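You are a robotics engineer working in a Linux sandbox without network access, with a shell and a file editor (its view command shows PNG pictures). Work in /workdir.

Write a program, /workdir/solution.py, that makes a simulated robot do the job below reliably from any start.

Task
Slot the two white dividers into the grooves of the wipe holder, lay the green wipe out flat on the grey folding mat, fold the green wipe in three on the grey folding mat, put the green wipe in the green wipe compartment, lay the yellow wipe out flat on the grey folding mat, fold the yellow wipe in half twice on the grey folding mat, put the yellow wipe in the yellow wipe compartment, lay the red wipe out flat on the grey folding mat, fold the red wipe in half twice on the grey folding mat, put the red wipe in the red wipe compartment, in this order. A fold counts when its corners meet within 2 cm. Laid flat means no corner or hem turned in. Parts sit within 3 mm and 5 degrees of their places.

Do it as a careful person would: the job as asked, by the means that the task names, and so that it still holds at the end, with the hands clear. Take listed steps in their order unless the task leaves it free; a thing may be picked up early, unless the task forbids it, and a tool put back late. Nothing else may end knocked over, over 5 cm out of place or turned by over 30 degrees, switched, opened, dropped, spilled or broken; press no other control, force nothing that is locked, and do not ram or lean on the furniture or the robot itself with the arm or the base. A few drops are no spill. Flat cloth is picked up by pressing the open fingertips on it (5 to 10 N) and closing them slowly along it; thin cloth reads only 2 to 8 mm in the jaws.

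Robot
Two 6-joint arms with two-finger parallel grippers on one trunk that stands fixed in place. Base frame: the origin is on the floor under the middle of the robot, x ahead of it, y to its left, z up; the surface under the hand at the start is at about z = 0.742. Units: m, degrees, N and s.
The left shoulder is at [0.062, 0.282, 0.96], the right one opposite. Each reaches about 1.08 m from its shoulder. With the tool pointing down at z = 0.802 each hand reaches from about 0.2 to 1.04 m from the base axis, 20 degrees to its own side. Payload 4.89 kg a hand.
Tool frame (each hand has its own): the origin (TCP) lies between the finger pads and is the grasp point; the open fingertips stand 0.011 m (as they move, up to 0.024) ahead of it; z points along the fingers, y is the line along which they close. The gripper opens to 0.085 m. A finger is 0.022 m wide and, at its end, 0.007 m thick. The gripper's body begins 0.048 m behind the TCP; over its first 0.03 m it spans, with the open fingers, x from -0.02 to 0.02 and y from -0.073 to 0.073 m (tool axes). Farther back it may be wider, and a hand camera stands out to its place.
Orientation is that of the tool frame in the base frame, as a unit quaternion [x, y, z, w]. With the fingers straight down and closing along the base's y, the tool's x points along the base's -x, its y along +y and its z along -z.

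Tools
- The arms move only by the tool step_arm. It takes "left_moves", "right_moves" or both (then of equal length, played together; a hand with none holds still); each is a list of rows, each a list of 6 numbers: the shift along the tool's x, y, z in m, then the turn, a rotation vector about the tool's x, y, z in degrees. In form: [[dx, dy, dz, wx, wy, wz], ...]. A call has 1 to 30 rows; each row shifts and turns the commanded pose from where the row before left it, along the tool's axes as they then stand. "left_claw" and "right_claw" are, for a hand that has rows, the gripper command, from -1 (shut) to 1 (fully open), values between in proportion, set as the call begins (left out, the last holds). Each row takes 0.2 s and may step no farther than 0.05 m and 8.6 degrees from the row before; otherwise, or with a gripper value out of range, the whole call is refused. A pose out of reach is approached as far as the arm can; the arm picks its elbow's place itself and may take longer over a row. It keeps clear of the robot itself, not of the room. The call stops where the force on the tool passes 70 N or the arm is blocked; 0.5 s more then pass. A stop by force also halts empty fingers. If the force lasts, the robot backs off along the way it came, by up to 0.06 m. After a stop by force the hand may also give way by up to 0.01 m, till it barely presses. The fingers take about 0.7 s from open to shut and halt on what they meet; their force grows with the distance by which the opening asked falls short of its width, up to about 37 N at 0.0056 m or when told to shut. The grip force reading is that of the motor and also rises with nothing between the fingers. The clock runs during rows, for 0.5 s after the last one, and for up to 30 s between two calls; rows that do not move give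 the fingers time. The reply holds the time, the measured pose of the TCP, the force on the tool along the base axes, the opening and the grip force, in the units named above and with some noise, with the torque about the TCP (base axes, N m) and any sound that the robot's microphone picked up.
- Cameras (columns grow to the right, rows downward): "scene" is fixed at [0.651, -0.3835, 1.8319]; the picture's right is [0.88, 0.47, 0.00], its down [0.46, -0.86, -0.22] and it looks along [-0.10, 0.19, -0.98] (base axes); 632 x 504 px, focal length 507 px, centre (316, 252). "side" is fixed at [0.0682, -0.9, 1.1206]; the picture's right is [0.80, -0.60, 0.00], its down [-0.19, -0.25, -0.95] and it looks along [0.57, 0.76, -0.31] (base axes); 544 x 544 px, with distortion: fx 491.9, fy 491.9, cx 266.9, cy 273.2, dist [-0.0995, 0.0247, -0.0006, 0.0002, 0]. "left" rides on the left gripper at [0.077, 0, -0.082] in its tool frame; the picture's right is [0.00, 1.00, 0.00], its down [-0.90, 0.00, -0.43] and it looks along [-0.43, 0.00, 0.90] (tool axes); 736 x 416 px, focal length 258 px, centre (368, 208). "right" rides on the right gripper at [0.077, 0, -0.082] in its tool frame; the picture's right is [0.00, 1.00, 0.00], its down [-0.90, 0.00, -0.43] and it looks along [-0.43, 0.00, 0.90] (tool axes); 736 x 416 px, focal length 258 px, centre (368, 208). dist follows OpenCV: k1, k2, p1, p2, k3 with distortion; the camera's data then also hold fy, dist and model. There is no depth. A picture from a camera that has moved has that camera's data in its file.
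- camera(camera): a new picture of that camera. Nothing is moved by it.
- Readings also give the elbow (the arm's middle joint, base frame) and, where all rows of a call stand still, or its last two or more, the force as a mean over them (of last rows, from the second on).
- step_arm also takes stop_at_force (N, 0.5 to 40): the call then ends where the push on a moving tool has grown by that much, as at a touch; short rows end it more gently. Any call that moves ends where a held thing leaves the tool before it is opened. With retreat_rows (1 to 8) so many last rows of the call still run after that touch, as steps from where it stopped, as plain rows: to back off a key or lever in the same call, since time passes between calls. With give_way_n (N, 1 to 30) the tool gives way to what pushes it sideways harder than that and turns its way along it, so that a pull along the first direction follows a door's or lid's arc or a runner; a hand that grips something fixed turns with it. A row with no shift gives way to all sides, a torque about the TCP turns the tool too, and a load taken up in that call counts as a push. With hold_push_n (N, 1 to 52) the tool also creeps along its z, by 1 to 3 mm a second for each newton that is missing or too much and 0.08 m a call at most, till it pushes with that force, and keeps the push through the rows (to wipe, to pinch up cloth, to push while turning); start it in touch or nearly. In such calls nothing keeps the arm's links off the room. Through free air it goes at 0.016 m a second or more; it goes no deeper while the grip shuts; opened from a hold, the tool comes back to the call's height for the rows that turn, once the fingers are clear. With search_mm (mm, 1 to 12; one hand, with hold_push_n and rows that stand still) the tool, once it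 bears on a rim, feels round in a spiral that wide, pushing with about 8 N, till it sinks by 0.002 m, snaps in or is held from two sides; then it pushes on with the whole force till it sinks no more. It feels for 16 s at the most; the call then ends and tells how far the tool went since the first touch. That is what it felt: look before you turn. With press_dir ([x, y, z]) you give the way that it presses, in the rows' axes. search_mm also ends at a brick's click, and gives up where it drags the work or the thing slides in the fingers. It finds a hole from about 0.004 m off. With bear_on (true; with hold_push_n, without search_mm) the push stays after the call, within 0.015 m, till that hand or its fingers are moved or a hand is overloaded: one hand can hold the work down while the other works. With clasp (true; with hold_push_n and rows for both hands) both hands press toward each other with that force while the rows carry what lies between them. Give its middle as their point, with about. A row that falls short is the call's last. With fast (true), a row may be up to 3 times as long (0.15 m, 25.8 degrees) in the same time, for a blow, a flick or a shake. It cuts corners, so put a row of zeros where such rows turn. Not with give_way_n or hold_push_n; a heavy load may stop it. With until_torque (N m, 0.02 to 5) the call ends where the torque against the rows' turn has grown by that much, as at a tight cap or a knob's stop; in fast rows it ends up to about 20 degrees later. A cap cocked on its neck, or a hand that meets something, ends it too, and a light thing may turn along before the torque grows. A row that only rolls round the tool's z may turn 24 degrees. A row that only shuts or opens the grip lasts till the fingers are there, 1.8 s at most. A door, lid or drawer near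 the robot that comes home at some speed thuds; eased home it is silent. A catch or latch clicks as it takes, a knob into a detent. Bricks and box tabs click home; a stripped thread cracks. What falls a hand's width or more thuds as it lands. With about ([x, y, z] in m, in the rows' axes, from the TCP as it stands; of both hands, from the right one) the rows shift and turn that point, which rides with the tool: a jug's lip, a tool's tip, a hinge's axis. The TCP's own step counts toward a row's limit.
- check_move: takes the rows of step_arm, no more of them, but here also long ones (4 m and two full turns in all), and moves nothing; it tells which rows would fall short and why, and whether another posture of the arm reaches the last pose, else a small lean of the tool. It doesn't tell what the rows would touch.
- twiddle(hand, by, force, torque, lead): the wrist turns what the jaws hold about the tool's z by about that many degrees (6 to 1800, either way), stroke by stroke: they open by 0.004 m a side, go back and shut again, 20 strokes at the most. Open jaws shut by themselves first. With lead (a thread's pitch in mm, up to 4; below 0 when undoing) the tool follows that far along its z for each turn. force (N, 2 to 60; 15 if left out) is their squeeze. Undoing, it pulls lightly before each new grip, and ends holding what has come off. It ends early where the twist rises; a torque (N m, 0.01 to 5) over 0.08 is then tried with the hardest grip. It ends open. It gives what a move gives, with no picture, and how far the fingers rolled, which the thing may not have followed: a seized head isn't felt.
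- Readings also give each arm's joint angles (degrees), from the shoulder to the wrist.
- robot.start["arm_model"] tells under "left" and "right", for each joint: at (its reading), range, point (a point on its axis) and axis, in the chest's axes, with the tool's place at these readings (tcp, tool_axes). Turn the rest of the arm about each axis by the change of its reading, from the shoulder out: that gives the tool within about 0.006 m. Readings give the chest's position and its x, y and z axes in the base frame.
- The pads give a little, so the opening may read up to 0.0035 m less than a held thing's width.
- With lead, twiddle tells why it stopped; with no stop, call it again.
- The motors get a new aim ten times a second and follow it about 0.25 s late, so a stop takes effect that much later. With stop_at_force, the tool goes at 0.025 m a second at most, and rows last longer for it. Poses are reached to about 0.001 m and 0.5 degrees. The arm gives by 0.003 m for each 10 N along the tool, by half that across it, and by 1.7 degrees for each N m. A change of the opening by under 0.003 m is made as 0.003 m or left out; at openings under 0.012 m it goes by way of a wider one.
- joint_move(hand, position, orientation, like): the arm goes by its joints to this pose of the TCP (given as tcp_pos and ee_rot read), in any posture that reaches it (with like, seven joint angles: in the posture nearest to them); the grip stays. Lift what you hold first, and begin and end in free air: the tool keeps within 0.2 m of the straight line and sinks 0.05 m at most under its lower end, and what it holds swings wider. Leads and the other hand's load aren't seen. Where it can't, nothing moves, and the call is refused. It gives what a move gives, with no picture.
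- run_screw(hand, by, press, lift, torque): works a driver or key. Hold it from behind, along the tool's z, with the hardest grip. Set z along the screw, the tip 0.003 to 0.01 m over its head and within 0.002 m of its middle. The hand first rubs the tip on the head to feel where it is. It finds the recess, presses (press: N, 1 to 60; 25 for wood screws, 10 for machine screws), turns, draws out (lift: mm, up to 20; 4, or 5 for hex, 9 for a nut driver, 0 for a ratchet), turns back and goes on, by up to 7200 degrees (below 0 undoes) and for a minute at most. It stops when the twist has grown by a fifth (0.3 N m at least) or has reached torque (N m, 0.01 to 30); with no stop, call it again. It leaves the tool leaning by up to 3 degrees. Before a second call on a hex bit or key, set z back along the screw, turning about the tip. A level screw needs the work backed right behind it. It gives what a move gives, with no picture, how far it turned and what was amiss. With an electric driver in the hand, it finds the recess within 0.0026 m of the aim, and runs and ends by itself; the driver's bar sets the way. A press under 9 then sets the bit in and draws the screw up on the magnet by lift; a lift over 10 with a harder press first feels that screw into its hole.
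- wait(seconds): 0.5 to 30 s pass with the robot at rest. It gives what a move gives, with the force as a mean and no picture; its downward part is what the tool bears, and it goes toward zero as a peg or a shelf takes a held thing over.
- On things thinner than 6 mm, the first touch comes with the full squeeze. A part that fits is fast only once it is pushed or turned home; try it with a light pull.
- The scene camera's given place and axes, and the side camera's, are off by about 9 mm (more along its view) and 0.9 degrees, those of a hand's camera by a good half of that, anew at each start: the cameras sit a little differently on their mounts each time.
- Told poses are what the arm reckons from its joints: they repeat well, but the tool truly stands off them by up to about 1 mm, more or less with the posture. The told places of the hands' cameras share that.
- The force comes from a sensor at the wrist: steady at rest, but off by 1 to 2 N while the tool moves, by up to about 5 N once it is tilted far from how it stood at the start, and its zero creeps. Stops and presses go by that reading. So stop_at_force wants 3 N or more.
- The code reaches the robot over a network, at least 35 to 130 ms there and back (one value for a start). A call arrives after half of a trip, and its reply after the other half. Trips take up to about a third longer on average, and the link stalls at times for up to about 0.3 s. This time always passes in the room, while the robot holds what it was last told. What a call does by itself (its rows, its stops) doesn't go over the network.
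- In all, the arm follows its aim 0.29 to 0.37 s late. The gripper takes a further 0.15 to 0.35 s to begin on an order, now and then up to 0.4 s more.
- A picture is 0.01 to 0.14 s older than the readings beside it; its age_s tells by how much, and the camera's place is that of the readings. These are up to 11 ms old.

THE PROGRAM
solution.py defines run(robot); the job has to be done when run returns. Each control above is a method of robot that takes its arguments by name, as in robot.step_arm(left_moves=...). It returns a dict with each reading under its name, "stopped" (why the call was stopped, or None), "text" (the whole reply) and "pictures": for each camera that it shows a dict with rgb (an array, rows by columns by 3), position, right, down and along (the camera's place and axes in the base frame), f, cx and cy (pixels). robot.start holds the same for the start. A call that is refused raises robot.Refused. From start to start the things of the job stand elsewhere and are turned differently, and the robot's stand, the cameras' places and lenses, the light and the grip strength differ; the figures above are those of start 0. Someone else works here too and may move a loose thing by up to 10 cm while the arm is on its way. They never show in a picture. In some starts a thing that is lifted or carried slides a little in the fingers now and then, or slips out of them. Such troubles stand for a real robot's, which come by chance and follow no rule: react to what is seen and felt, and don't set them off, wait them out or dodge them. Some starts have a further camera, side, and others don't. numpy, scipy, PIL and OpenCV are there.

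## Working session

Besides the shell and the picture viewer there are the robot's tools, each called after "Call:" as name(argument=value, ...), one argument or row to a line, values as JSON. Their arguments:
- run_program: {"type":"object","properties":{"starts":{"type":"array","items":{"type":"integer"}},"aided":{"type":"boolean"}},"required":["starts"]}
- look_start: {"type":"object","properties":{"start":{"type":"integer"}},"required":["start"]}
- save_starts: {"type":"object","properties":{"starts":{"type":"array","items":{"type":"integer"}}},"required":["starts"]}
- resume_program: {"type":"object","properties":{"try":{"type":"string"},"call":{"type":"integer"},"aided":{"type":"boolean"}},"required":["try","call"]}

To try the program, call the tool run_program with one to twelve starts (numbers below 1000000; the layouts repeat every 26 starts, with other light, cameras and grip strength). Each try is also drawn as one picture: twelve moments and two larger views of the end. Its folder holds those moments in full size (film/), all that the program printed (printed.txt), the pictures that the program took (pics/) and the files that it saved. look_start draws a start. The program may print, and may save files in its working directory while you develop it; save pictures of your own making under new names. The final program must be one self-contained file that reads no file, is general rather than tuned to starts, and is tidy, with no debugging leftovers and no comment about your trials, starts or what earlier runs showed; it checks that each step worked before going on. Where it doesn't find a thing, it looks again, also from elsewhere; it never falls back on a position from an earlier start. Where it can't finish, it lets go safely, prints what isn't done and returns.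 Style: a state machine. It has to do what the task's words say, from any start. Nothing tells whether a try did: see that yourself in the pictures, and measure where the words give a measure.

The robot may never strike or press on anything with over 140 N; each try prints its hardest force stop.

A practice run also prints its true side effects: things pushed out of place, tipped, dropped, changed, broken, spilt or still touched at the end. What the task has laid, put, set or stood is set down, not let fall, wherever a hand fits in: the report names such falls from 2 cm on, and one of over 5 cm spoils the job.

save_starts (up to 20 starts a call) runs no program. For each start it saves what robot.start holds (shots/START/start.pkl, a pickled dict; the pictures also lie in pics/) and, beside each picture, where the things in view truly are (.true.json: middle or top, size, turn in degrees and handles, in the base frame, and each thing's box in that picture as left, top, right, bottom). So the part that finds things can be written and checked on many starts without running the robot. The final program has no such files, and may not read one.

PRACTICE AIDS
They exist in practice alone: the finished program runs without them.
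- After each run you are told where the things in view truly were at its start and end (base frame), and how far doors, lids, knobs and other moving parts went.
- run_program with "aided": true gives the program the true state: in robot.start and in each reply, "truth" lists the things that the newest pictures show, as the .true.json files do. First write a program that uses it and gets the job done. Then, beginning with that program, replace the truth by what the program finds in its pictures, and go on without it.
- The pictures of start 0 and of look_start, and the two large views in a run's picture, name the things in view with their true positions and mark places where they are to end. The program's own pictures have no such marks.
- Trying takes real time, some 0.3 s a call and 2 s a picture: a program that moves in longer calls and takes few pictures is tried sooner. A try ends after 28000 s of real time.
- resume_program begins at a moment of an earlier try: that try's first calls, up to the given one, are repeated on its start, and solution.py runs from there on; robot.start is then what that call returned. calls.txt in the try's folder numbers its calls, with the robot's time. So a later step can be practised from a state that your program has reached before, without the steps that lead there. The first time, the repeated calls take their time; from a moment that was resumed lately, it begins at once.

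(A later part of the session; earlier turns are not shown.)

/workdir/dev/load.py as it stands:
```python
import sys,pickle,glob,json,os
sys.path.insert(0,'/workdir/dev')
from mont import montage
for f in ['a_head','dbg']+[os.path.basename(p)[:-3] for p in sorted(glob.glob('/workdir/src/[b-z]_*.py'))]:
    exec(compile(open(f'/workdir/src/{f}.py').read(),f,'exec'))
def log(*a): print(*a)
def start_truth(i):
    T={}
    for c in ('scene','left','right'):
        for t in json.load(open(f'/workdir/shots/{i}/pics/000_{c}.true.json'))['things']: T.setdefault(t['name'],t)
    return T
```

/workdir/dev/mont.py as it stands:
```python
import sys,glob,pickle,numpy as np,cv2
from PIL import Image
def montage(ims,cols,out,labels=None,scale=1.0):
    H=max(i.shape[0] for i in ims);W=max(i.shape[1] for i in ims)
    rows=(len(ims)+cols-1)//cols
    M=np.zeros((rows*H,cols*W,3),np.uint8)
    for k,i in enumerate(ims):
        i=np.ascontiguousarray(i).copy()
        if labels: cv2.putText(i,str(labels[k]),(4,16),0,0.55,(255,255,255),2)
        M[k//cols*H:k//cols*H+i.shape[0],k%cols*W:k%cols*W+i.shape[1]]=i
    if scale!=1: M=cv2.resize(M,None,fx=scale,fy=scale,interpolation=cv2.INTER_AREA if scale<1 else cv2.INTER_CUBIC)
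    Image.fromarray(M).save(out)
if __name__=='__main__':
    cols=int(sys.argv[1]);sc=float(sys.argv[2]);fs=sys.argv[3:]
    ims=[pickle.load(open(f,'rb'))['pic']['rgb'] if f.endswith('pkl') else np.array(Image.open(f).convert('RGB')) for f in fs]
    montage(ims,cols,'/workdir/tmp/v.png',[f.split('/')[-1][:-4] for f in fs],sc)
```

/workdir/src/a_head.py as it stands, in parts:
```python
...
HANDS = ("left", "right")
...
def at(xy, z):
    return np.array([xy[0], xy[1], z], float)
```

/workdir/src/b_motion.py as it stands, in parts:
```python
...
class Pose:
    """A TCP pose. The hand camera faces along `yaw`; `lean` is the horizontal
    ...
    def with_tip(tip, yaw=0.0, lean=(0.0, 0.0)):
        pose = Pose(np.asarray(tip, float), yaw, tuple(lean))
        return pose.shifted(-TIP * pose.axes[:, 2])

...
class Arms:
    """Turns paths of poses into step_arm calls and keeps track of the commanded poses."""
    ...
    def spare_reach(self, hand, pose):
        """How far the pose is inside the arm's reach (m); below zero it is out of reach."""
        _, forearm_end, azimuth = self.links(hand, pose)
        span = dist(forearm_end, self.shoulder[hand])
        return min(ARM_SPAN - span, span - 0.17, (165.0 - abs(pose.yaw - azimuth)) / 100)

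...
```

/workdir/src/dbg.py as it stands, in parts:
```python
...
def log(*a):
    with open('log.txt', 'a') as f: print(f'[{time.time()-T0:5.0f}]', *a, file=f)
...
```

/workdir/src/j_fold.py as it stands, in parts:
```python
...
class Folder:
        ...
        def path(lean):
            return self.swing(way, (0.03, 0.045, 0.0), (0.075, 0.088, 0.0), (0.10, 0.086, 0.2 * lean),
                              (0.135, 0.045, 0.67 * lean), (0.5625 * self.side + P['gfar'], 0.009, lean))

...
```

```bash
cd /workdir && ls -d runs/07[0-9]_* runs/08[0-2]_* | tr '\n' ' '; echo; grep -n "def " old/src_v7/j_fold.py; sed -n '/def fold_in_half(/,/def swing/p' old/src_v7/j_fold.py | head -90
```

```text
runs/070_start101 runs/070_start102 runs/070_start103 runs/070_start104 runs/070_start105 runs/070_start106 runs/070_start107 runs/070_start108 runs/070_start109 runs/070_start110 runs/070_start111 runs/070_start112 runs/071_start113 runs/071_start116 runs/071_start118 runs/071_start121 runs/071_start123 runs/071_start125 runs/072_start22 runs/073_start22 runs/074_start22 runs/075_start22 runs/076_start22 runs/077_start22 runs/078_start10 runs/078_start14 runs/078_start19 runs/078_start23 runs/078_start8 runs/078_start9 runs/079_start10 runs/079_start14 runs/079_start16 runs/079_start23 runs/079_start8 runs/079_start9 runs/080_start22 runs/081_start22 runs/082_start22 
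15:    def __init__(self, cell, cloth, colour):
21:    def has_size(self, sheet, folds, frame):
27:    def edge_grips(self, left, right, inward, inset, **kind):
36:    def plan_across(self, sheet, from_near, share, beyond):
49:    def plan_sideways(self, sheet):
58:    def fold(self, sheet, folds):
72:    def fold_in_three(self, sheet):
80:    def fold_in_half(self, sheet, grips, targets, corners):
89:    def stow(self, sheet):
95:    def stow_strip(self, sheet):
115:    def stow_square(self, sheet):
128:    def compartment(self):
131:    def is_stowed(self):
    def fold_in_half(self, sheet, grips, targets, corners):
        layers = max(grip.layers for grip in grips.values())
        self.cloth.pinch(grips, self.colour, sheet.shape)
        if layers > 1 and min(self.cell.arms.opening(h) for h in grips) < P['least']:
            raise FoldSpoiled("the pinch did not catch all layers")
        self.cloth.turn_over(grips, targets)
        dbg_now(self.cell, self.colour, 'turned')  #DBG
        self.cloth.iron(corners, {h: unit(targets[h] - grip.edge) for h, grip in grips.items()}, 2 * layers)

    def stow(self, sheet):
        if FOLDS[self.colour] is IN_THREE:
            self.stow_strip(sheet)
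        else:
            self.stow_square(sheet)

    def stow_strip(self, sheet):
        """Both hands take the strip by its ends and set it down in its compartment."""
        near_right, far_right, far_left, near_left = sheet.in_frame(self.cell.mat)
        place = self.compartment()
        if P['long']:
            depth = sheet.size_in(self.cell.mat)[0].mean()
            grips = self.edge_grips(near_left, near_right, sheet.middle - near_left, P['green_inset'], layers=3, spine=True, bite=0.05)
            self.cloth.pinch(grips, self.colour, sheet.shape)
            dbg_now(self.cell, self.colour, 'pinched')  #DBG
            half = dist(grips["left"].edge, grips["right"].edge) / 2
            self.cloth.lower_in({h: replace(g, inward=toward(place.turn), yaw=place.turn - 90 * SIDE[h]) for h, g in grips.items()},
                                {h: place.place((-depth / 2, SIDE[h] * half)) for h in HANDS})
            return
        ends = {"left": (near_left + far_left) / 2, "right": (near_right + far_right) / 2}
        leftward, half = unit(ends["left"] - ends["right"]), dist(*ends.values()) / 2
        self.cloth.pinch({h: Grip(ends[h], -SIDE[h] * leftward, heading(leftward) - 90, 3, bite=P['gbite']) for h in HANDS}, self.colour, sheet.shape)
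        dbg_now(self.cell, self.colour, 'pinched')  #DBG
        self.cloth.lift_in({h: Grip(place.place((0.0, SIDE[h] * half)), place.direction((0.0, -SIDE[h])), place.turn, 3,
                                    ground=FLOOR_Z + 0.002, bite=P['gbite']) for h in HANDS})

    def stow_square(self, sheet):
        """The right hand takes the square by its last fold and draws it into its compartment."""
        near_right, far_right, far_left, near_left = sheet.in_frame(self.cell.mat)
        along, aside = unit(far_right - near_right), -P['spine'] if self.hems_far else P['spine']
        edge = (near_right + far_right) / 2 + aside * along
        width, to_lowest_hem = (abs(cross(unit(a - b), edge - b)) for a, b in ((far_left, near_left), self.lowest_hem))
        bite = (to_lowest_hem if abs(to_lowest_hem - width) < 0.012 else width) - UNGATHERED
        log('PINCH bite %.1f width %.1f' % (1000 * bite, 1000 * width))  #DBG
        grip = Grip(edge, perp(along), heading(along), 4, bite=bite, spine=True)
        self.cloth.pinch({"right": grip}, self.colour, sheet.shape)
        dbg_now(self.cell, self.colour, 'pinched')  #DBG
        self.cloth.drape_in("right", grip, self.compartment(), (width / 2, aside))

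    def compartment(self):
        return Frame(self.cell.holder.place(LABELS[self.colour]), self.cell.holder.turn)

    def is_stowed(self):
        """Whether the wipe lies folded within the walls of its compartment."""
        place = self.compartment()
        view = self.cell.look_at("right", place.origin, 0.30)
        dbg_fold(self.cell, self.colour, 'STOWED')  #DBG
        shape, whole = wipe_shape(view, self.colour, self.cell.holder, place.origin, 0.25, FLOOR_Z + 0.005)
        if not whole:
            return False
        beyond = (np.abs(place.local(shape.points)) - COMPARTMENT_HALF[self.colour]).max()
        log('BEYOND', round(1000 * beyond), (1000 * place.local(shape.middle)).round())  #DBG
        return self.has_size(Sheet(shape), -1, place) and beyond < 0.008
```

```bash
cd /workdir && sed -n 25,80p old/src_v7/j_fold.py; sed -n '/def turn_over/,/def lift_in/p' old/src_v7/h_cloth.py | head -80; grep -h "TRUE look2 [yr]" runs/07[01]_*/log.txt | cut -c9-120 | head -24
```

```text
        return -0.02 < excess.min() and excess.max() < 0.025 and sheet.missing.max() < 0.025 and sheet.dents.max() < 0.015

    def edge_grips(self, left, right, inward, inset, **kind):
        """Grips for both hands on the edge between two corners."""
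        along = unit(right - left)
        inward = perp(along) * np.sign(perp(along) @ inward)
        lean = spreading_lean(dist(left, right) - 2 * inset)
        grips = {"left": Grip(left + inset * along, inward, wrap(heading(along)), lean=lean, **kind),
                 "right": Grip(right - inset * along, inward, wrap(heading(-along)), lean=lean, **kind)}
        return {h: self.cloth.fitted(h, grip) or grip for h, grip in grips.items()}

    def plan_across(self, sheet, from_near, share, beyond):
        """Grips, their targets and the corners' targets that bring the near or the far hem over this share of the wipe."""
        near_right, far_right, far_left, near_left = sheet.in_frame(self.cell.mat)
        hem, opposite = np.array([near_left, near_right]), np.array([far_left, far_right])
        if not from_near:
            hem, opposite = opposite, hem
        way = unit((opposite - hem).sum(axis=0))
        left, right = hem + share * (opposite - hem) + beyond * way
        grips = self.edge_grips(*hem, way, P['inset'])
        targets = [{h: (left + right) / 2 + SIDE[h] * half * unit(left - right) for h in HANDS}
                   for half in (dist(grips["left"].edge, grips["right"].edge) / 2, dist(*hem) / 2 - 0.012)]
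        return grips, *targets

    def plan_sideways(self, sheet):
        """The same for the left hand, which brings the right end of a halved wipe onto the left end."""
        near_right, far_right, far_left, near_left = sheet.in_frame(self.cell.mat)
        right, left = unit(far_right - near_right), unit(far_left - near_left)
        start, end, from_hems = (far_right, far_left, -1.0) if self.hems_far else (near_right, near_left, 1.0)
        grip = Grip(start + from_hems * P['second'] * right, perp(right), heading(right), 2)
        targets = [{"left": end + from_hems * inset * left + P['beyond2'] * perp(left)} for inset in (P['second'] + P['aside'], 0.012)]
        return {"left": self.cloth.fitted("left", grip) or grip}, *targets

    def fold(self, sheet, folds):
        """Makes the fold that comes after so many folds."""
        if folds == 0:
            self.side = sheet.sides.mean()
        if FOLDS[self.colour] is IN_THREE:
            self.fold_in_three(sheet)
        elif folds == 0:
            plans = [self.plan_across(sheet, from_near, 1.0, P['beyond1']) for from_near in (True, False)]
            self.hems_far = self.cloth.release_lean(*plans[0][:2]) >= min(P['least_lean'], self.cloth.release_lean(*plans[1][:2]))
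            self.fold_in_half(sheet, *plans[0 if self.hems_far else 1])
        else:
            self.lowest_hem = sheet.in_frame(self.cell.mat)[2:]
            self.fold_in_half(sheet, *self.plan_sideways(sheet))

    def fold_in_three(self, sheet):
        grips, turns, _ = self.plan_across(sheet, True, 4 / 3, -0.004)
        _, targets, corners = self.plan_across(sheet, True, 2 / 3, 0.0)
        self.cloth.pinch(grips, self.colour, sheet.shape)
        self.cloth.zigzag(grips, turns, targets)
        dbg_now(self.cell, self.colour, 'turned')  #DBG
        self.cloth.iron(corners, {h: unit(targets[h] - turns[h]) for h in grips}, 3)

    def fold_in_half(self, sheet, grips, targets, corners):
    def turn_over(self, grips, targets):
        """Folds the pinched edge over onto the targets, and lets go there."""
        arms, lean, opening = self.arms, self.release_lean(grips, targets), 0.021
        log('lean', lean)  #DBG
        self.carry({h: self.flap_path(grip, targets[h], lean) for h, grip in grips.items()}, step=0.025)
        arms.move({h: arms.aim[h].raised(opening / 2 * np.sin(np.radians(lean))) for h in grips}, opening=opening, rest=1)
        ways = {h: unit(targets[h] - grip.edge) for h, grip in grips.items()}
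        arms.move({h: [arms.aim[h].shifted(at(ahead * ways[h], up)) for ahead, up in ((0.025, 0.012), (0.035, 0.06))]
                   for h in grips}, step=0.015)

    def zigzag(self, grips, turns, targets):
        """Folds in three: the pinched hem goes out to the turning points and from there back onto the targets."""
        out, back, ways, low = {}, {}, {}, MAT_Z + 0.010
        for h, grip in grips.items():
            way = ways[h] = unit(targets[h] - turns[h])
            start, turn, end = grip.edge - BITE * way, turns[h] + BITE * way, targets[h] - BITE * way
            out[h], back[h] = ([Pose.with_tip(tip, grip.yaw, grip.lean * toward(grip.yaw)) for tip in tips]
                               for tips in (arc(start, turn, low, 0.375, 8), arc(turn, end, low, 0.375, 6)))
        self.carry(out, step=0.028)
        self.carry(back, step=0.02)
        self.smooth_off(ways, 3)

    def iron(self, corners, ways, layers):
        """Pats down the corners of a flap: the shut fingers come from behind, tip over what stands up and press it."""
        arms = self.arms

        def poses(*places):
            return {h: [arms.within_reach(h, Pose.with_tip(at(corner - back * ways[h], MAT_Z + layers * PLY + up), arms.aim[h].yaw))
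                        for back, up in places] for h, corner in corners.items()}

        arms.move(poses((0.044, 0.045), (0.042, 0.012)), opening=0.0, step=0.025)
        arms.move(poses((0.040, 0.007), (0.024, 0.011), (0.015, 0.007), (0.008, 0.0015)), step=0.009, rest=1)
        arms.move(poses((0.008, 0.05)), step=0.025)

    def drape_in(self, hand, grip, place, spine_middle):
        """Hangs a folded wipe outside the near wall of a compartment and draws it over the wall onto the floor."""
        here, yaw = self.arms.aim[hand].tip[:2], place.turn + wrap(grip.yaw - heading(-grip.inward))

        def inside(*places):
            return [Pose.with_tip(at(place.place((x, spine_middle[1])), z), yaw) for x, z in places]

        lifted = [Pose.with_tip(at(here - back * grip.inward, z), grip.yaw) for back, z in ((0.03, MAT_Z + 0.08), (0.06, RIM_Z + 0.16))]
        self.carry({hand: lifted + inside((-0.13, RIM_Z + 0.16))}, step=0.035, ease=3)
        dbg_hang(self, hand, 'high %.4f' % self.arms.opening(hand))  #DBG
        self.carry({hand: inside((-0.13, RIM_Z + 0.08), (-0.06, RIM_Z + 0.07), (0.0, RIM_Z + 0.03),
                                 (spine_middle[0] - grip.bite + 0.014, FLOOR_Z + 0.010))}, step=0.022, ease=2)
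        self.release({hand: toward(place.turn)})

    def lower_in(self, grips, targets):
        """Carries a strip by its long fold and sets it down on the holder's floor, with that fold on the targets."""
        def poses(*places):
            return {h: [Pose.with_tip(at(targets[h] + inside * g.inward, z), g.yaw, g.lean * toward(g.yaw)) for inside, z in places]
                    for h, g in grips.items()}

        high = SEATED_TOP + 0.09
        paths = poses((0.065, high))
        self.carry({h: [self.arms.aim[h].shifted(at(-0.015 * g.inward, high - MAT_Z))] + paths[h] for h, g in grips.items()}, step=0.03, ease=3)
        dbg_hang(self, 'right', 'high %.4f %.4f' % (self.arms.opening('left'), self.arms.opening('right')))  #DBG
        self.carry(poses((0.065, FLOOR_Z + 0.05), (0.050, FLOOR_Z + 0.025), (0.036, FLOOR_Z + 0.009)), step=0.018, ease=2)
        dbg_hang(self, 'right', 'laid')  #DBG
        self.release({h: -grip.inward for h, grip in grips.items()})

    def lift_in(self, grips):
TRUE look2 y 0.27 -125,170,1 -117,179,11 -105,174,10 -115,163,16 max2d 20 3d 22
TRUE look2 r 0.26 -121,149,11 -122,141,14 -136,151,3 -136,140,1 max2d 17 3d 20
TRUE look2 y 0.28 153,155,8 135,157,14 137,155,4 132,167,10 max2d 24 3d 24
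TRUE look2 y 0.26 141,154,15 129,139,1 128,154,1 147,131,9 max2d 30 3d 31
TRUE look2 r 0.26 138,146,11 140,138,13 124,133,14 121,141,14 max2d 19 3d 19
TRUE look2 y 0.27 -151,135,6 -144,137,1 -147,148,14 -132,148,9 max2d 23 3d 23
TRUE look2 r 0.26 -130,148,8 -137,140,17 -145,150,1 -134,153,6 max2d 15 3d 20
TRUE look2 y 0.26 136,152,6 134,148,8 135,145,19 131,133,1 max2d 20 3d 22
TRUE look2 r 0.26 144,147,4 143,128,6 135,147,8 139,148,8 max2d 21 3d 21
```

```bash
cd /workdir && for r in 092 093 096; do echo == $r; python3 dev/stage2.py $r $(ls -d runs/${r}_* | sed 's/.*start//') | sed 's/^\(...\) l1[^|]*| /\1 /' | cut -c1-170 | head -14; done; cat dev/restore.py dev/r2.py dev/xv.py | head -90
```

```text
== 092
 15 pd u-10,10,3,-3 v-6,-5,9,3 | hg u-12,8,-2,8 v-6,5,16,-15 | l2 u-6,4,-14,16 v-6,2,15,-12 | SD u-17,-9,16,10 v-2,4,2,-4
 22 pd u-4,4,0,-0 v-6,-6,10,2 | hg u-0,10,-0,-9 v-5,-7,13,-0 | l2 u2,8,-2,-8 v-4,-9,8,6 | SD u-3,8,3,-8 v-3,-5,5,3
 23 pd u-8,8,4,-4 v-2,-0,2,0 | hg u-5,15,2,-13 v-7,6,1,0 | l2 u-2,14,-2,-10 v3,9,-7,-5 | SD u-9,10,9,-11 v3,5,-7,-1
 24 pd u0,-0,4,-4 v0,3,4,-8 | hg u-1,2,4,-6 v-18,8,11,-0 | l2 u2,2,4,-8 v-6,4,6,-6 | SD u1,3,4,-8 v-2,4,5,-6
 27 pd u-4,4,1,-1 v-3,4,2,-2 | hg u-8,6,6,-4 v-2,6,-2,-2 | l2 u-5,7,6,-8 v-1,6,-3,-2 | SD u-2,6,4,-8 v-6,4,-0,2
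 35 pd u-2,2,1,-1 v-1,2,0,-2 | hg u-6,6,4,-3 v-2,-0,3,-0 | l2 u-1,4,1,-4 v-2,0,1,0 | SD u2,5,1,-7 v-6,0,2,4
 41 pd u-4,4,2,-2 v-6,4,2,-0 | hg u-8,6,6,-5 v1,10,-6,-4 | l2 u-2,6,4,-8 v-0,8,-6,-1 | SD u-2,5,4,-7 v-5,6,-0,-0
 48 pd u-1,1,3,-3 v-8,-2,6,4 | hg u-1,1,5,-4 v-3,2,3,-2 | l2 u2,0,2,-6 v-4,4,2,-4 | SD u4,2,2,-8 v-6,2,4,2
  5 pd u-2,2,-1,1 v-6,2,4,-2 | hg u-12,6,7,-1 v5,2,-2,-6 | l2 u-4,4,4,-4 v-3,3,-0,1 | SD u-3,5,3,-6 v-8,0,2,4
  9 pd u-3,3,2,-2 v-6,0,7,-1 | hg u-2,1,6,-5 v-14,0,12,2 | l2 u0,0,1,-1 v-12,2,12,-2 | SD u-27,55,-12,-15 v65,-20,-107,61
== 093
  1 pd u-4,4,2,-2 v-5,8,2,-4 | hg u-7,1,9,-3 v-12,-12,13,10 | l2 u-3,4,5,-6 v-7,-4,5,5 | SD u-2,8,4,-11 v-8,-3,2,8
 15 pd u2,-2,6,-6 v-1,3,4,-5 | hg u-9,-7,20,-4 v-19,6,6,6 | l2 u-5,-8,16,-3 v-4,7,-4,1 | SD u-8,-6,20,-6 v-6,4,-2,4
 22 pd u0,-0,4,-4 v-1,12,1,-11 | hg u-11,-6,19,-2 v-9,7,4,-2 | l2 u-4,-8,17,-6 v-8,7,1,1 | SD u-12,70,-44,-14 v56,10,-136,70
 23 pd u-6,6,2,-2 v-10,3,4,2 | hg u-30,28,4,-2 v12,-9,1,-3 | l2 u-10,24,-3,-11 v6,-4,-2,-1 | SD u6,24,-8,-20 v-11,-10,10,10
 24 pd u-3,3,4,-4 v-6,-6,8,4 | hg u2,8,-5,-6 v-8,-6,12,0 | l2 u4,10,-6,-9 v-6,-8,9,4 | SD u4,6,2,-10 v-3,-4,5,3
 27 pd u-1,1,0,-0 v-4,-0,9,-4 | hg u-3,3,4,-3 v2,13,3,-17 | l2 u1,3,3,-6 v3,9,4,-15 | SD u1,3,1,-5 v2,6,6,-14
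 35 pd u0,-0,6,-6 v2,4,-2,-4 | hg u-4,6,9,-12 v4,-10,-2,7 | l2 u0,6,7,-13 v1,-6,-0,6 | SD u2,4,4,-10 v1,-3,-0,3
 41 pd u-0,0,2,-2 v2,3,3,-7 | l1 u-2,2,2,-2 v0,-2,5,-4
  5 pd u-6,6,0,0 v-4,-1,5,0 | hg u-11,10,7,-5 v0,-2,4,-2 | l2 u-8,8,4,-4 v1,2,-1,-3 | SD u-20,10,10,-0 v5,0,-4,-2
  9 pd u-10,10,1,-1 v-8,8,-1,0 | hg u-21,8,11,3 v-9,15,-5,-1 | l2 u-17,7,1,9 v-1,11,-4,-7 | SD u-18,8,4,4 v-10,8,0,2
== 096
  1 pd u-0,0,2,-2 v-7,-2,6,4 | hg u-1,3,5,-8 v-2,2,-2,2 | l2 u2,4,3,-10 v-6,-3,2,6
 15 pd u-0,0,6,-6 v-14,-6,12,8 | hg u4,21,-3,-23 v-11,-23,23,11 | l2 u9,23,-2,-30 v-12,-22,18,16
 22 pd u-2,2,2,-2 v-6,1,3,2 | hg u-4,5,7,-9 v-3,4,-3,2 | l2 u-0,5,5,-9 v-4,2,-0,2
 23 pd u-1,1,0,-0 v-2,11,-2,-6 | hg u0,2,-2,-1 v-13,16,4,-7 | l2 u-1,4,3,-7 v-4,17,-3,-10
 24 pd u-0,0,4,-4 v-0,1,1,-1 | hg u-4,6,8,-10 v0,0,-3,2 | l2 u2,5,5,-12 v0,-0,-0,0
 27 pd u-4,4,0,-0 v-4,1,2,1 | hg u-7,6,7,-7 v-4,4,2,-3 | l2 u-5,6,5,-7 v0,3,-2,-1
 35 pd u-6,6,1,-1 v-4,-0,2,2 | hg u-8,5,8,-5 v-6,10,-3,-1 | l2 u-6,4,6,-4 v-2,10,-2,-5
 41 pd u-1,1,5,-5 v-12,0,8,2 | hg u-3,7,6,-11 v-20,-4,14,11 | l2 u3,9,4,-15 v-17,-6,11,12
 48 pd u0,-0,6,-6 v4,6,-4,-6 | l1 u1,-1,6,-6 v3,5,-3,-6
 49 pd u-4,4,-0,0 v-6,4,2,0 | hg u-9,7,3,-2 v-1,3,2,-3 | l2 u-8,6,6,-4 v-4,4,-2,0
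  5 pd u-10,10,1,-1 v2,-0,2,-4 | hg u-12,10,4,-2 v9,6,-3,-12 | l2 u-12,10,4,-0 v10,8,-4,-14
  9 pd u-6,6,2,-2 v-3,0,1,2 | hg u-12,13,8,-9 v4,2,-10,4 | l2 u-5,8,8,-12 v0,0,-7,7


def restore(robot, run_dir):
    import glob
    k = int(run_dir.split('start')[1]) % 26
    if 'arm_model' not in robot.start:
        s0 = pickle.load(open(f'/workdir/shots/{k}/start.pkl', 'rb'))
        robot.start['arm_model'] = s0['arm_model']
        robot.start.setdefault('chest position', s0['chest position'])
    cell = Cell(robot)
    for f in sorted(glob.glob(f'/workdir/runs/{run_dir}/look*.pkl')):
        d = pickle.load(open(f, 'rb'))
        if d['mat'] is None: continue
        cell.errors[d['name']], cell.gains[d['name']] = d['error'], d['gains']
        cell.mat, cell.holder = Frame(*d['mat']), Frame(*d['holder'])
    return cell
def ridge_close(cloth, grips):
    arms = cloth.arms; kind = next(iter(grips.values()))
    poses = {h: g.pose(kind.opening) for h, g in grips.items()}
    arms.move({h: p.raised(0.004) for h, p in poses.items()}, step=0.022)
    arms.grip(grips, None, rest=2, hold_push_n=kind.push)
    for opening in kind.stages:
        dbg_stage(cloth, grips)
        lift = {h: arms.aim[h].pos[2] - poses[h].pos[2] for h in grips}
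        poses = {h: grip.pose(opening) for h, grip in grips.items()}
        arms.move({h: poses[h].raised(lift[h]) for h in grips}, opening=opening, hold_push_n=kind.push)
    dbg_stage(cloth, grips)
    arms.move({h: arms.aim[h].raised(0.0003 * kind.push) for h in grips})
    arms.grip(grips, 0.0)
    log('PINCH', [(h[0], arms.opening(h)) for h in grips])
CROP = (slice(190, 300), slice(288, 448))
def begin(robot):
    cell = restore(robot, '025_start22'); cloth = Cloth(cell); P['colour'] = 'red'
    P['snaps'] = False; P['tents'] = False; F = Folder(cell, cloth, 'red')
    s = F.measure(1); nr, fr, fl, nl = s.in_frame(cell.mat)
    return cell, cell.arms, cloth, F, (nr + nl) / 2, (fr + fl) / 2, perp(unit(nr + fr - nl - fl))
def end(F):
    arms = F.arms
    F.drape(F.landings[1], 0.0, 0.009)
    arms.grip(HANDS, 0.018, rest=1)
    arms.move({h: arms.aim[h].shifted(-0.06 * arms.aim[h].axes[:, 2]) for h in HANDS}, step=0.015)
    F.measure(2); snap(F.cell.robot, 'right', (slice(90, 250), slice(268, 468)))
def exactly(arms, hand, pose):
    arms.move({hand: pose})
    off = pose.pos - arms.measured(hand).pos
    log('OFF', (1000 * off).round(1))
    if abs(off[2]) > 0.0003:
        arms.move({hand: pose.shifted(off)}); arms.aim[hand] = pose
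        log('OFF', (1000 * (pose.pos - arms.measured(hand).pos)).round(1))
def plough(cloth, ridge, h, back):
    arms = cloth.arms; way = at(toward(ridge.yaw), 0.0)
    out = ridge.pose(ridge.opening).shifted(-back * way)
    arms.move({'right': out.raised(0.003)}, step=0.022)
    arms.grip(['right'], None, rest=3, hold_push_n=4)
    m = arms.measured('right'); log('TOUCH', round(1000 * (m.pos[2] - out.pos[2]), 1), arms.force('right'))
    level = out.at_height(m.pos[2] + h)
    exactly(arms, 'right', level)
    arms.move({'right': level.shifted(back * way)}, step=0.004)
    log('OFF', (1000 * (level.shifted(back * way).pos - arms.measured('right').pos)).round(1), arms.force('right'))
def close2(cloth, grips):
    arms = cloth.arms; kind = next(iter(grips.values()))
    poses = {h: g.pose(kind.opening) for h, g in grips.items()}
    arms.grip(grips, None, rest=2, hold_push_n=kind.push)
    for opening in kind.stages:
        dbg_stage(cloth, grips); snap(cloth.cell.robot, 'right', W)
        lift = {h: arms.aim[h].pos[2] - poses[h].pos[2] for h in grips}
        poses = {h: grip.pose(opening) for h, grip in grips.items()}
        arms.move({h: poses[h].raised(lift[h]) for h in grips}, opening=opening, hold_push_n=kind.push)
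    dbg_stage(cloth, grips)
    arms.move({h: arms.aim[h].raised(0.0003 * kind.push) for h in grips})
    arms.grip(grips, 0.0)
    log('PINCH', [(h[0], arms.opening(h)) for h in grips])
W = (slice(170, 290), slice(268, 468))
def roll_on(cloth, ridge, drag, lean0, push):
    arms = cloth.arms; way = toward(ridge.yaw); o = ridge.opening
    first = replace(ridge, middle=ridge.middle - drag * way, lean=lean0).pose(o)
    arms.move({'right': first.raised(0.006)}, step=0.022)
    arms.grip(['right'], None, rest=3, hold_push_n=push)
    lift = arms.aim['right'].pos[2] - first.pos[2]; log('TOUCH', round(1000 * lift, 1), arms.force('right'))
    arms.move({'right': replace(ridge, lean=lean0).pose(o).raised(lift)}, step=0.005, hold_push_n=push)
    lift = arms.aim['right'].pos[2] - first.pos[2]; log('TOUCH', round(1000 * lift, 1), arms.force('right')); snap(cloth.cell.robot, 'right', W)
    arms.move({'right': [replace(ridge, lean=a).pose(o).raised(lift - (0.001 if a > 10 else 0)) for a in (0.0, 8.0, 16.0, ridge.lean)]}, hold_push_n=push)
    log('TOUCH', (1000 * (arms.measured('right').pos - ridge.pose(o).pos)).round(1), arms.force('right'))


def variant():
    """atomic counter"""
    for k in range(100):
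        try:
            os.mkdir(f'/workdir/tmp/var/{k}'); return k
```

```bash
cd /workdir && for f in runs/07[0-8]_*/log.txt; do grep -h -E "TRUE (look2|STOWED) [yr]" $f | sed "s|^.........|${f:5:13} |" | cut -c1-120; done | head -60
```

```text
071_start113/ RUE look2 y 0.27 -125,170,1 -117,179,11 -105,174,10 -115,163,16 max2d 20 3d 22
071_start113/ RUE STOWED y 0.27 -131,-344,4 -128,-344,14 -119,-335,13 -103,-345,19 max2d 28 3d 32
071_start113/ RUE look2 r 0.26 -121,149,11 -122,141,14 -136,151,3 -136,140,1 max2d 17 3d 20
071_start113/ RUE STOWED r 0.26 -87,-524,14 -92,-517,18 -104,-525,7 -114,-518,10 max2d 28 3d 28
071_start116/ RUE look2 y 0.28 153,155,8 135,157,14 137,155,4 132,167,10 max2d 24 3d 24
071_start116/ RUE look2 y 0.26 141,154,15 129,139,1 128,154,1 147,131,9 max2d 30 3d 31
071_start116/ RUE STOWED y 0.27 -128,-231,22 -124,-214,7 -139,-234,21 -98,-223,7 max2d 42 3d 45
071_start116/ RUE look2 r 0.26 138,146,11 140,138,13 124,133,14 121,141,14 max2d 19 3d 19
071_start116/ RUE STOWED r 0.26 -112,-402,18 -123,-414,15 -91,-405,24 -102,-419,18 max2d 33 3d 34
071_start118/ RUE look2 y 0.27 -151,135,6 -144,137,1 -147,148,14 -132,148,9 max2d 23 3d 23
071_start118/ RUE STOWED y 0.26 -120,-318,11 -139,-324,23 -130,-337,21 -130,-280,14 max2d 45 3d 46
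071_start118/ RUE look2 r 0.26 -130,148,8 -137,140,17 -145,150,1 -134,153,6 max2d 15 3d 20
071_start118/ RUE STOWED r 0.25 -117,-505,14 -108,-506,22 -129,-521,6 -129,-507,15 max2d 26 3d 30
071_start121/ RUE look2 y 0.26 136,152,6 134,148,8 135,145,19 131,133,1 max2d 20 3d 22
071_start121/ RUE STOWED y 0.25 -119,-213,17 -110,-220,14 -98,-215,21 -124,-218,4 max2d 26 3d 31
071_start121/ RUE look2 r 0.26 144,147,4 143,128,6 135,147,8 139,148,8 max2d 21 3d 21
071_start121/ RUE STOWED r 0.27 -131,-388,6 -104,-390,10 -119,-395,11 -127,-394,14 max2d 27 3d 27
078_start14/l RUE look2 y 0.25 -121,-7,1 -109,19,1 -122,7,12 -120,5,12 max2d 29 3d 29
078_start14/l RUE look2 y 0.25 -121,-7,2 -109,19,1 -123,6,11 -122,4,11 max2d 29 3d 29
078_start14/l RUE STOWED y 0.26 -117,-354,6 -110,-331,4 -116,-344,19 -114,-341,16 max2d 24 3d 24
078_start8/lo RUE look2 r 0.28 -90,-78,10 -69,-73,8 -59,-99,5 -53,-90,14 max2d 39 3d 39
078_start8/lo RUE STOWED r 0.27 -128,-500,14 -105,-505,14 -108,-520,7 -96,-515,16 max2d 35 3d 35
078_start9/lo RUE look2 r 0.26 -91,-112,6 -83,-108,3 -84,-107,1 -88,-108,9 max2d 9 3d 10
078_start9/lo RUE STOWED r 0.26 -126,-517,9 -122,-516,7 -108,-521,4 -119,-512,13 max2d 18 3d 19
```

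View /workdir/start0/pics/000_side.png

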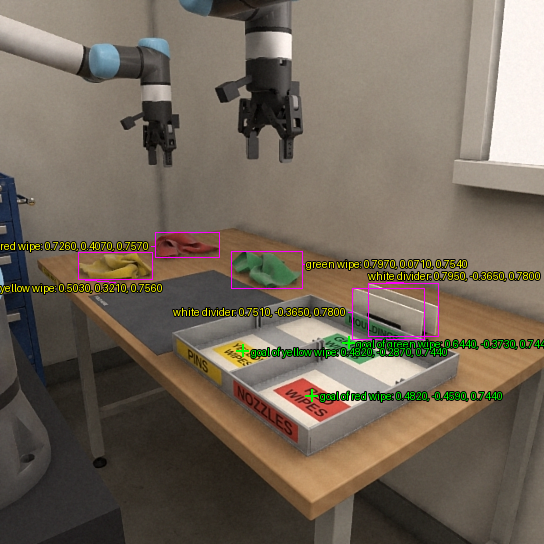

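```bash
cd /workdir && grep -l LOW2 runs/*/log.txt | tr '\n' ' '; cat dev/pick.py; python3 - <<'E'
import glob,re,pickle,numpy as np,cv2,os
ims=[]
for f in sorted(glob.glob('runs/*/log.txt')):
    last=None;tr=None
    for l in open(f):
        m=re.search(r' look (\d+) (\w+)',l)
        if m: last=f'{os.path.dirname(f)}/look{int(m.group(1)):03d}_{m.group(2)}.pkl'
        if 'TRUE look2' in l: tr=l[20:].strip()
        if 'LOW2' in l:
            d=pickle.load(open(last,'rb')); im=np.asarray(d['pic']['rgb'])[40:300,168:568].copy(); cv2.putText(im,f[5:-8]+' '+tr[-14:],(3,14),0,0.45,(255,255,255),1); ims.append(im)
print(len(ims))
ims=ims[-9:]
while len(ims)%3: ims.append(ims[0]*0)
if ims: cv2.imwrite('tmp/v.png',np.vstack([np.hstack(ims[i:i+3]) for i in range(0,len(ims),3)])[...,::-1])
E
```

```text
runs/083_start1/log.txt runs/083_start14/log.txt runs/083_start15/log.txt runs/083_start22/log.txt runs/083_start23/log.txt runs/083_start24/log.txt runs/083_start5/log.txt runs/083_start9/log.txt runs/087_start1/log.txt runs/087_start15/log.txt runs/087_start22/log.txt runs/087_start24/log.txt runs/087_start9/log.txt runs/088_start22/log.txt runs/088_start27/log.txt runs/088_start35/log.txt runs/088_start41/log.txt runs/088_start48/log.txt runs/088_start9/log.txt runs/092_start15/log.txt runs/092_start22/log.txt runs/092_start23/log.txt runs/092_start24/log.txt runs/092_start27/log.txt runs/092_start35/log.txt runs/092_start41/log.txt runs/092_start48/log.txt runs/092_start5/log.txt runs/092_start9/log.txt """top views of the looks that precede TRUE lines matching a pattern: python3 dev/pick.py RUN 'look2 g' half cols scale starts..."""
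import sys,re,glob
sys.path.insert(0,'/workdir/dev')
from load import *
run,pat,half,cols,scale=sys.argv[1],sys.argv[2],float(sys.argv[3]),int(sys.argv[4]),float(sys.argv[5])
ims=[]; nmax=int(os.environ.get('N',99))
for k in sys.argv[6:]:
    n=0
    for l in open(f'runs/{run}_start{k}/log.txt'):
        m=re.search(r' look (\d+) (\w+)',l)
        if m: f=f'runs/{run}_start{k}/look{int(m.group(1)):03d}_{m.group(2)}.pkl'
        m=re.search(r'TRUE ('+pat+')',l)
        if m and n<nmax:
            n+=1
            d=pickle.load(open(f,'rb')); p=d['pic']; p['rgb']=p['rgb'].astype(np.float32)*d['gains'].astype(np.float32); v=View(d['name'],p,d['error'])
            c={'g':'green','y':'yellow','r':'red'}[re.search(r'TRUE \S+ (.)',l).group(1)]; t=d['truth'][c+' wipe']
            top=TopView(v,np.array(t['centre'][:2]),half,cell=0.001/scale)
            im=np.clip(top.rgb*float(os.environ.get('G',1.3)),0,255).astype(np.uint8)[...,::-1].copy()
            if not os.environ.get('NOMARK'):
                for q in t['own_corners']:
                    u=top.to_pixels(v.on_plane(v.project(np.array(q)),MAT_Z)); cv2.circle(im,(int(u[0]),int(u[1])),2,(255,0,255),-1)
            im=np.ascontiguousarray(np.rot90(im.transpose(1,0,2),2))
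            cv2.putText(im,f'{k} {m.group(1)} #{f[-13:-9].strip("k_")}',(3,12),0,0.4,(255,255,255),1); ims.append(im)
while len(ims)%cols: ims.append(np.zeros_like(ims[0]))
cv2.imwrite('tmp/v.png',np.vstack([np.hstack(ims[i:i+cols]) for i in range(0,len(ims),cols)]))
29
```

View /workdir/tmp/v.png

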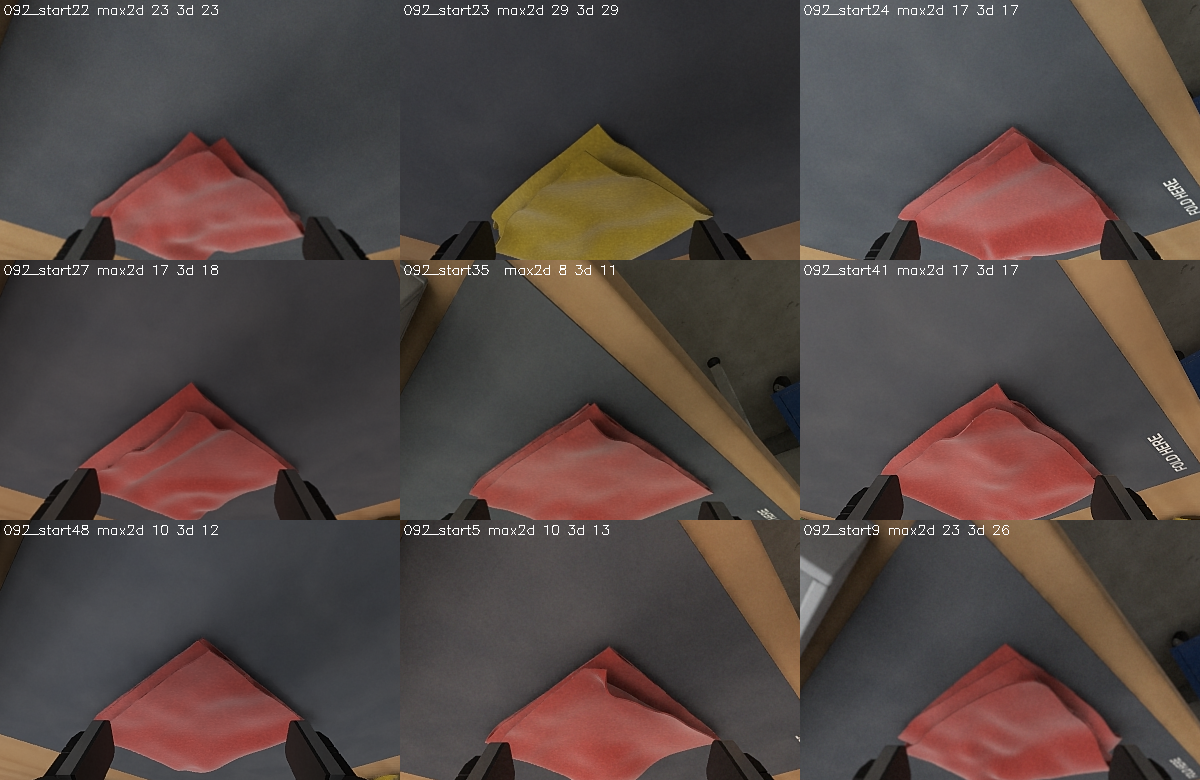

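```bash
cd /workdir && for r in 094 095; do echo == $r; python3 dev/stage2.py $r $(ls -d runs/${r}_* | sed 's/.*start//') | cut -c1-170 | head -14; done; grep -h "HANG" runs/096_start{1,22,24,27,35,49}/log.txt | cut -c8-100
```

```text
== 094
  1 l1 u-1,1,0,0 v-4,0,2,1 | pd u-1,1,1,-1 v-10,3,4,2 | hg u-6,4,4,-2 v-7,12,0,-5 | l2 u-0,4,3,-6 v-6,10,-2,-2 | SD u1,5,4,-9 v-13,9,2,3
 15 l1 u1,-1,4,-4 v-2,-0,2,0 | pd u1,-1,4,-4 v-7,-4,6,4 | hg u-9,-3,24,-13 v-6,-5,0,10 | l2 u-5,-6,21,-10 v-3,0,-2,5 | SD u-3,-5,21,-12 v-1,-0,-5,7
 22 l1 u2,-2,2,-2 v-2,2,4,-4 | pd u2,-2,2,-2 v-3,4,5,-5 | hg u-4,4,5,-6 v-8,4,8,-4 | l2 u6,5,-4,-7 v-10,0,8,1 | SD u9,-1,2,-11 v-9,0,5,3
 23 l1 u-4,4,-0,0 v-1,-1,1,2 | pd u-5,5,-2,2 v7,11,-7,-11 | hg u-19,2,10,8 v-7,17,-4,-6 | l2 u-7,6,2,-2 v3,9,-7,-5 | SD u-10,6,6,-2 v3,6,-5,-3
 24 l1 u0,-0,0,0 v0,-1,1,-1 | pd u-2,2,2,-2 v2,3,5,-9 | hg u-4,4,8,-8 v-4,-1,7,-1 | l2 u0,4,4,-8 v-2,-4,4,2 | SD u1,3,4,-8 v-2,-5,5,1
 27 l1 u0,0,1,-1 v0,-1,1,0 | pd u-2,2,1,-1 v-1,0,2,-1 | hg u-5,4,4,-3 v-2,-0,1,2 | l2 u1,4,1,-6 v0,1,-1,-1 | SD u-7,3,5,-1 v3,2,-4,-1
 35 l1 u-3,3,0,0 v-5,3,1,1 | pd u-4,4,2,-2 v-6,6,2,-2 | hg u-6,8,5,-7 v-2,-1,4,-0 | l2 u-3,7,5,-9 v-2,8,-2,-4 | SD u1,7,4,-12 v-8,2,2,4
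 49 l1 u0,0,0,0 v-0,1,-2,2 | pd u-1,1,0,0 v2,6,-4,-2 | hg u-30,42,10,-22 v62,-81,-37,56 | l2 u-27,38,14,-25 v81,-59,-97,76
  9 l1 u1,-1,5,-5 v-2,-2,2,1 | pd u0,0,4,-4 v-13,-12,14,11 | hg u4,10,-4,-10 v-25,-9,25,9 | l2 u8,8,-2,-12 v-14,-12,13,14
== 095
  1 l1 u2,-2,2,-2 v0,2,0,-2 | pd u0,-0,6,-6 v-4,-0,6,-0 | hg u-19,28,9,-19 v40,-82,-1,43 | l2 u-18,4,35,-21 v69,-101,-35,67
 15 l1 u2,-2,2,-2 v-0,0,2,-2 | pd u-4,4,6,-6 v-4,2,1,0 | hg u-10,8,10,-8 v3,-7,1,3 | l2 u-4,8,8,-12 v0,-3,-1,3
 22 l1 u-2,2,2,-2 v-1,-1,3,-0 | pd u-6,6,2,-2 v-4,3,3,-1 | hg u-9,6,6,-4 v-5,6,0,-2 | l2 u-4,8,4,-8 v-6,2,2,2
 24 l1 u2,-2,2,-2 v0,1,1,-3 | pd u0,-0,2,-2 v2,4,2,-8 | hg u-2,4,6,-8 v-5,3,2,0 | l2 u4,4,4,-12 v-4,1,2,2
 27 l1 u-2,2,0,0 v-4,1,2,2 | pd u-5,5,3,-3 v-9,-0,8,2 | l1 u2,-14,26,-14 v9,3,-22,9
 35 l1 u1,-1,2,-2 v1,1,0,-3 | pd u-6,6,8,-8 v4,2,-2,-4 | hg u-7,9,8,-9 v7,-4,-1,-2 | l2 u-6,10,8,-10 v4,-4,-2,2
 41 l1 u-0,0,-0,0 v0,1,-1,0 | pd u-2,2,2,-2 v-2,4,-2,-0 | hg u-17,15,14,-12 v60,-54,-54,48 | l2 u-25,31,22,-29 v73,-82,-72,81
 48 l1 u-5,5,-2,2 v-4,2,3,-1 | pd u-8,8,0,-0 v-17,-7,15,10 | hg u-4,24,-4,-16 v-2,-12,5,10 | l2 u2,24,-4,-22 v-6,-10,5,11
  5 l1 u-0,0,2,-2 v1,-1,2,-3 | pd u-2,2,3,-3 v-3,-2,5,0 | hg u-6,8,4,-8 v6,0,-2,-4 | l2 u2,7,0,-10 v4,1,-4,-2
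  9 l1 u-2,2,-0,0 v-6,3,5,-1 | pd u-7,7,7,-7 v-9,-2,5,7 | hg u-11,8,10,-8 v-2,14,-7,-5 | l2 u-8,8,10,-8 v-0,10,-5,-4
 HANG high -1,264,-123 -3,-13,-121 7,-15,-121 22,256,-119
 HANG high -20,1,-124 12,-3,-117 -2,1,-130 -1,-3,-128
 HANG high 7,262,-121 7,-14,-123 12,-17,-120 22,256,-121
 HANG high -20,-3,-119 20,-8,-114 -3,-3,-130 -11,-10,-128
 HANG high 12,-14,-119 4,-12,-124 -9,264,-126 11,261,-123
 HANG high -3,-13,-130 16,-18,-111 -24,-16,-117 -7,-16,-128
 HANG high 2,-13,-125 13,-13,-120 9,265,-124 -4,259,-122
 HANG high 31,-2,-117 1,-7,-131 -5,-9,-130 -13,-1,-117
 HANG high 10,261,-121 11,-14,-120 4,-10,-123 2,257,-118
 HANG high -12,-19,-128 -1,-6,-131 10,-8,-118 -9,-3,-115
 HANG high 6,-18,-122 7,-13,-124 15,260,-122 -5,255,-119
 HANG high 14,-4,-122 16,-9,-127 6,-10,-131 -11,-6,-115
```

```bash
cd /workdir && cp -r src old/src_v10 && cat dev/load.py && cat > tmp/reach.py <<'E'
exec(open('/workdir/dev/load.py').read())
class R: start=pickle.load(open('shots/22/start.pkl','rb'))
arms=Arms(R)
mats=[(.49,-.01),(.49,.04),(.54,-.01),(.54,-.10),(.59,-.10),(.64,.04),(.64,-.10),(.69,-.10)]
for m in mats:
    m=np.array(m); row=[]
    for h in HANDS:
        for th in (35,45,55):
            p=Pose.with_tip(at(m+(-0.205,0.01),0.735),-90*(1 if h=='right' else -1),(th,0))
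            row.append('%s%d %.0f'%(h[0],th,1000*arms.spare_reach(h,p)))
    for yA in (0.04,0.08):
      for lean in (30,45):
        row.append('|y%.2f l%d '%(yA,lean)+' '.join('%.0f'%(1000*arms.spare_reach(h,Pose.with_tip(at(m+(x,yA),0.75),yaw,(0,-lean)))) for h,x,yaw in (('left',-0.2,0),('right',0.05,180))))
    print(m,*row)
E
python3 tmp/reach.py; grep -n "" runs/096_start22/calls.txt | sed -n '55,80p' | cut -c1-110; grep -E "STATE|look0" runs/096_start22/log.txt | cut -c1-120
```

```text
import sys,pickle,glob,json,os
sys.path.insert(0,'/workdir/dev')
from mont import montage
for f in ['a_head','dbg']+[os.path.basename(p)[:-3] for p in sorted(glob.glob('/workdir/src/[b-z]_*.py'))]:
    exec(compile(open(f'/workdir/src/{f}.py').read(),f,'exec'))
def log(*a): print(*a)
def start_truth(i):
    T={}
    for c in ('scene','left','right'):
        for t in json.load(open(f'/workdir/shots/{i}/pics/000_{c}.true.json'))['things']: T.setdefault(t['name'],t)
    return T
[ 0.49 -0.01] l35 131 l45 85 l55 46 r35 131 r45 86 r55 46 |y0.04 l30 51 160 |y0.04 l45 15 107 |y0.08 l30 18 128 |y0.08 l45 -18 73
[0.49 0.04] l35 92 l45 98 l55 73 r35 101 r45 60 r55 24 |y0.04 l30 10 120 |y0.04 l45 -26 64 |y0.08 l30 -18 87 |y0.08 l45 -51 30
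[ 0.54 -0.01] l35 156 l45 149 l55 112 r35 156 r45 149 r55 112 |y0.04 l30 88 128 |y0.04 l45 55 76 |y0.08 l30 59 97 |y0.08 l45 28 44
[ 0.54 -0.1 ] l35 133 l45 97 l55 65 r35 70 r45 75 r55 95 |y0.04 l30 160 172 |y0.04 l45 127 147 |y0.08 l30 127 165 |y0.08 l45 94 116
[ 0.59 -0.1 ] l35 181 l45 147 l55 118 r35 94 r45 96 r55 114 |y0.04 l30 194 152 |y0.04 l45 162 112 |y0.08 l30 163 130 |y0.08 l45 132 83
[0.64 0.04] l35 157 l45 155 l55 168 r35 244 r45 221 r55 192 |y0.04 l30 142 22 |y0.04 l45 118 -27 |y0.08 l30 123 -8 |y0.08 l45 103 -58
[ 0.64 -0.1 ] l35 225 l45 194 l55 167 r35 123 r45 122 r55 137 |y0.04 l30 230 118 |y0.04 l45 200 76 |y0.08 l30 202 92 |y0.08 l45 173 48
[ 0.69 -0.1 ] l35 265 l45 237 l55 212 r35 155 r45 152 r55 164 |y0.04 l30 269 78 |y0.04 l45 241 38 |y0.08 l30 243 53 |y0.08 l45 216 11
55:55 84.9 s step_arm
56:56 85.8 s step_arm
57:57 89.4 s step_arm
58:58 90.7 s step_arm
59:59 95.1 s step_arm
60:60 96.9 s step_arm
61:61 99.6 s step_arm
62:62 100.6 s step_arm
63:63 102.7 s step_arm
64:64 102.7 s camera
65:65 105.5 s step_arm
66:66 105.6 s camera
67:67 106.7 s step_arm
68:68 108.1 s step_arm
69:69 109.7 s step_arm
70:70 109.8 s camera
71:71 109.9 s camera
72:72 111.5 s step_arm
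73:73 111.6 s camera
74:74 111.7 s camera
75:75 113.3 s step_arm
76:76 114.2 s step_arm
77:77 120.0 s step_arm
78:78 124.7 s step_arm
79:79 129.9 s step_arm
80:80 131.1 s step_arm
[    0] STATE SURVEY ['red'] 0
[   17] STATE INSPECT_WIPE ['red'] 10
[   24] TRUE look0 r 0.35 206,371,0 157,310,7 340,404,0 311,494,1 
[   24] STATE DRAW_OUT ['red'] 15
[   93] STATE INSPECT_WIPE ['red'] 40
[   97] TRUE look0 r 0.41 58,48,1 -106,-6,1 27,-4,1 177,185,1 
[   98] STATE SPREAD ['red'] 43
[  182] STATE INSPECT_WIPE ['red'] 71
[  186] TRUE look0 r 0.64 18,97,9 135,-128,11 -86,23,1 80,234,14 
[  186] STATE SPREAD ['red'] 74
[  249] STATE INSPECT_WIPE ['red'] 100
[  253] TRUE look0 r 0.99 -144,148,8 -146,-129,1 125,-126,13 132,147,3 
[  253] STATE FOLD ['red'] 103
[  351] STATE CHECK_FOLD ['red'] 133
[  355] STATE FOLD ['red'] 136
[  464] STATE CHECK_FOLD ['red'] 171
[  468] STATE STOW ['red'] 175
```

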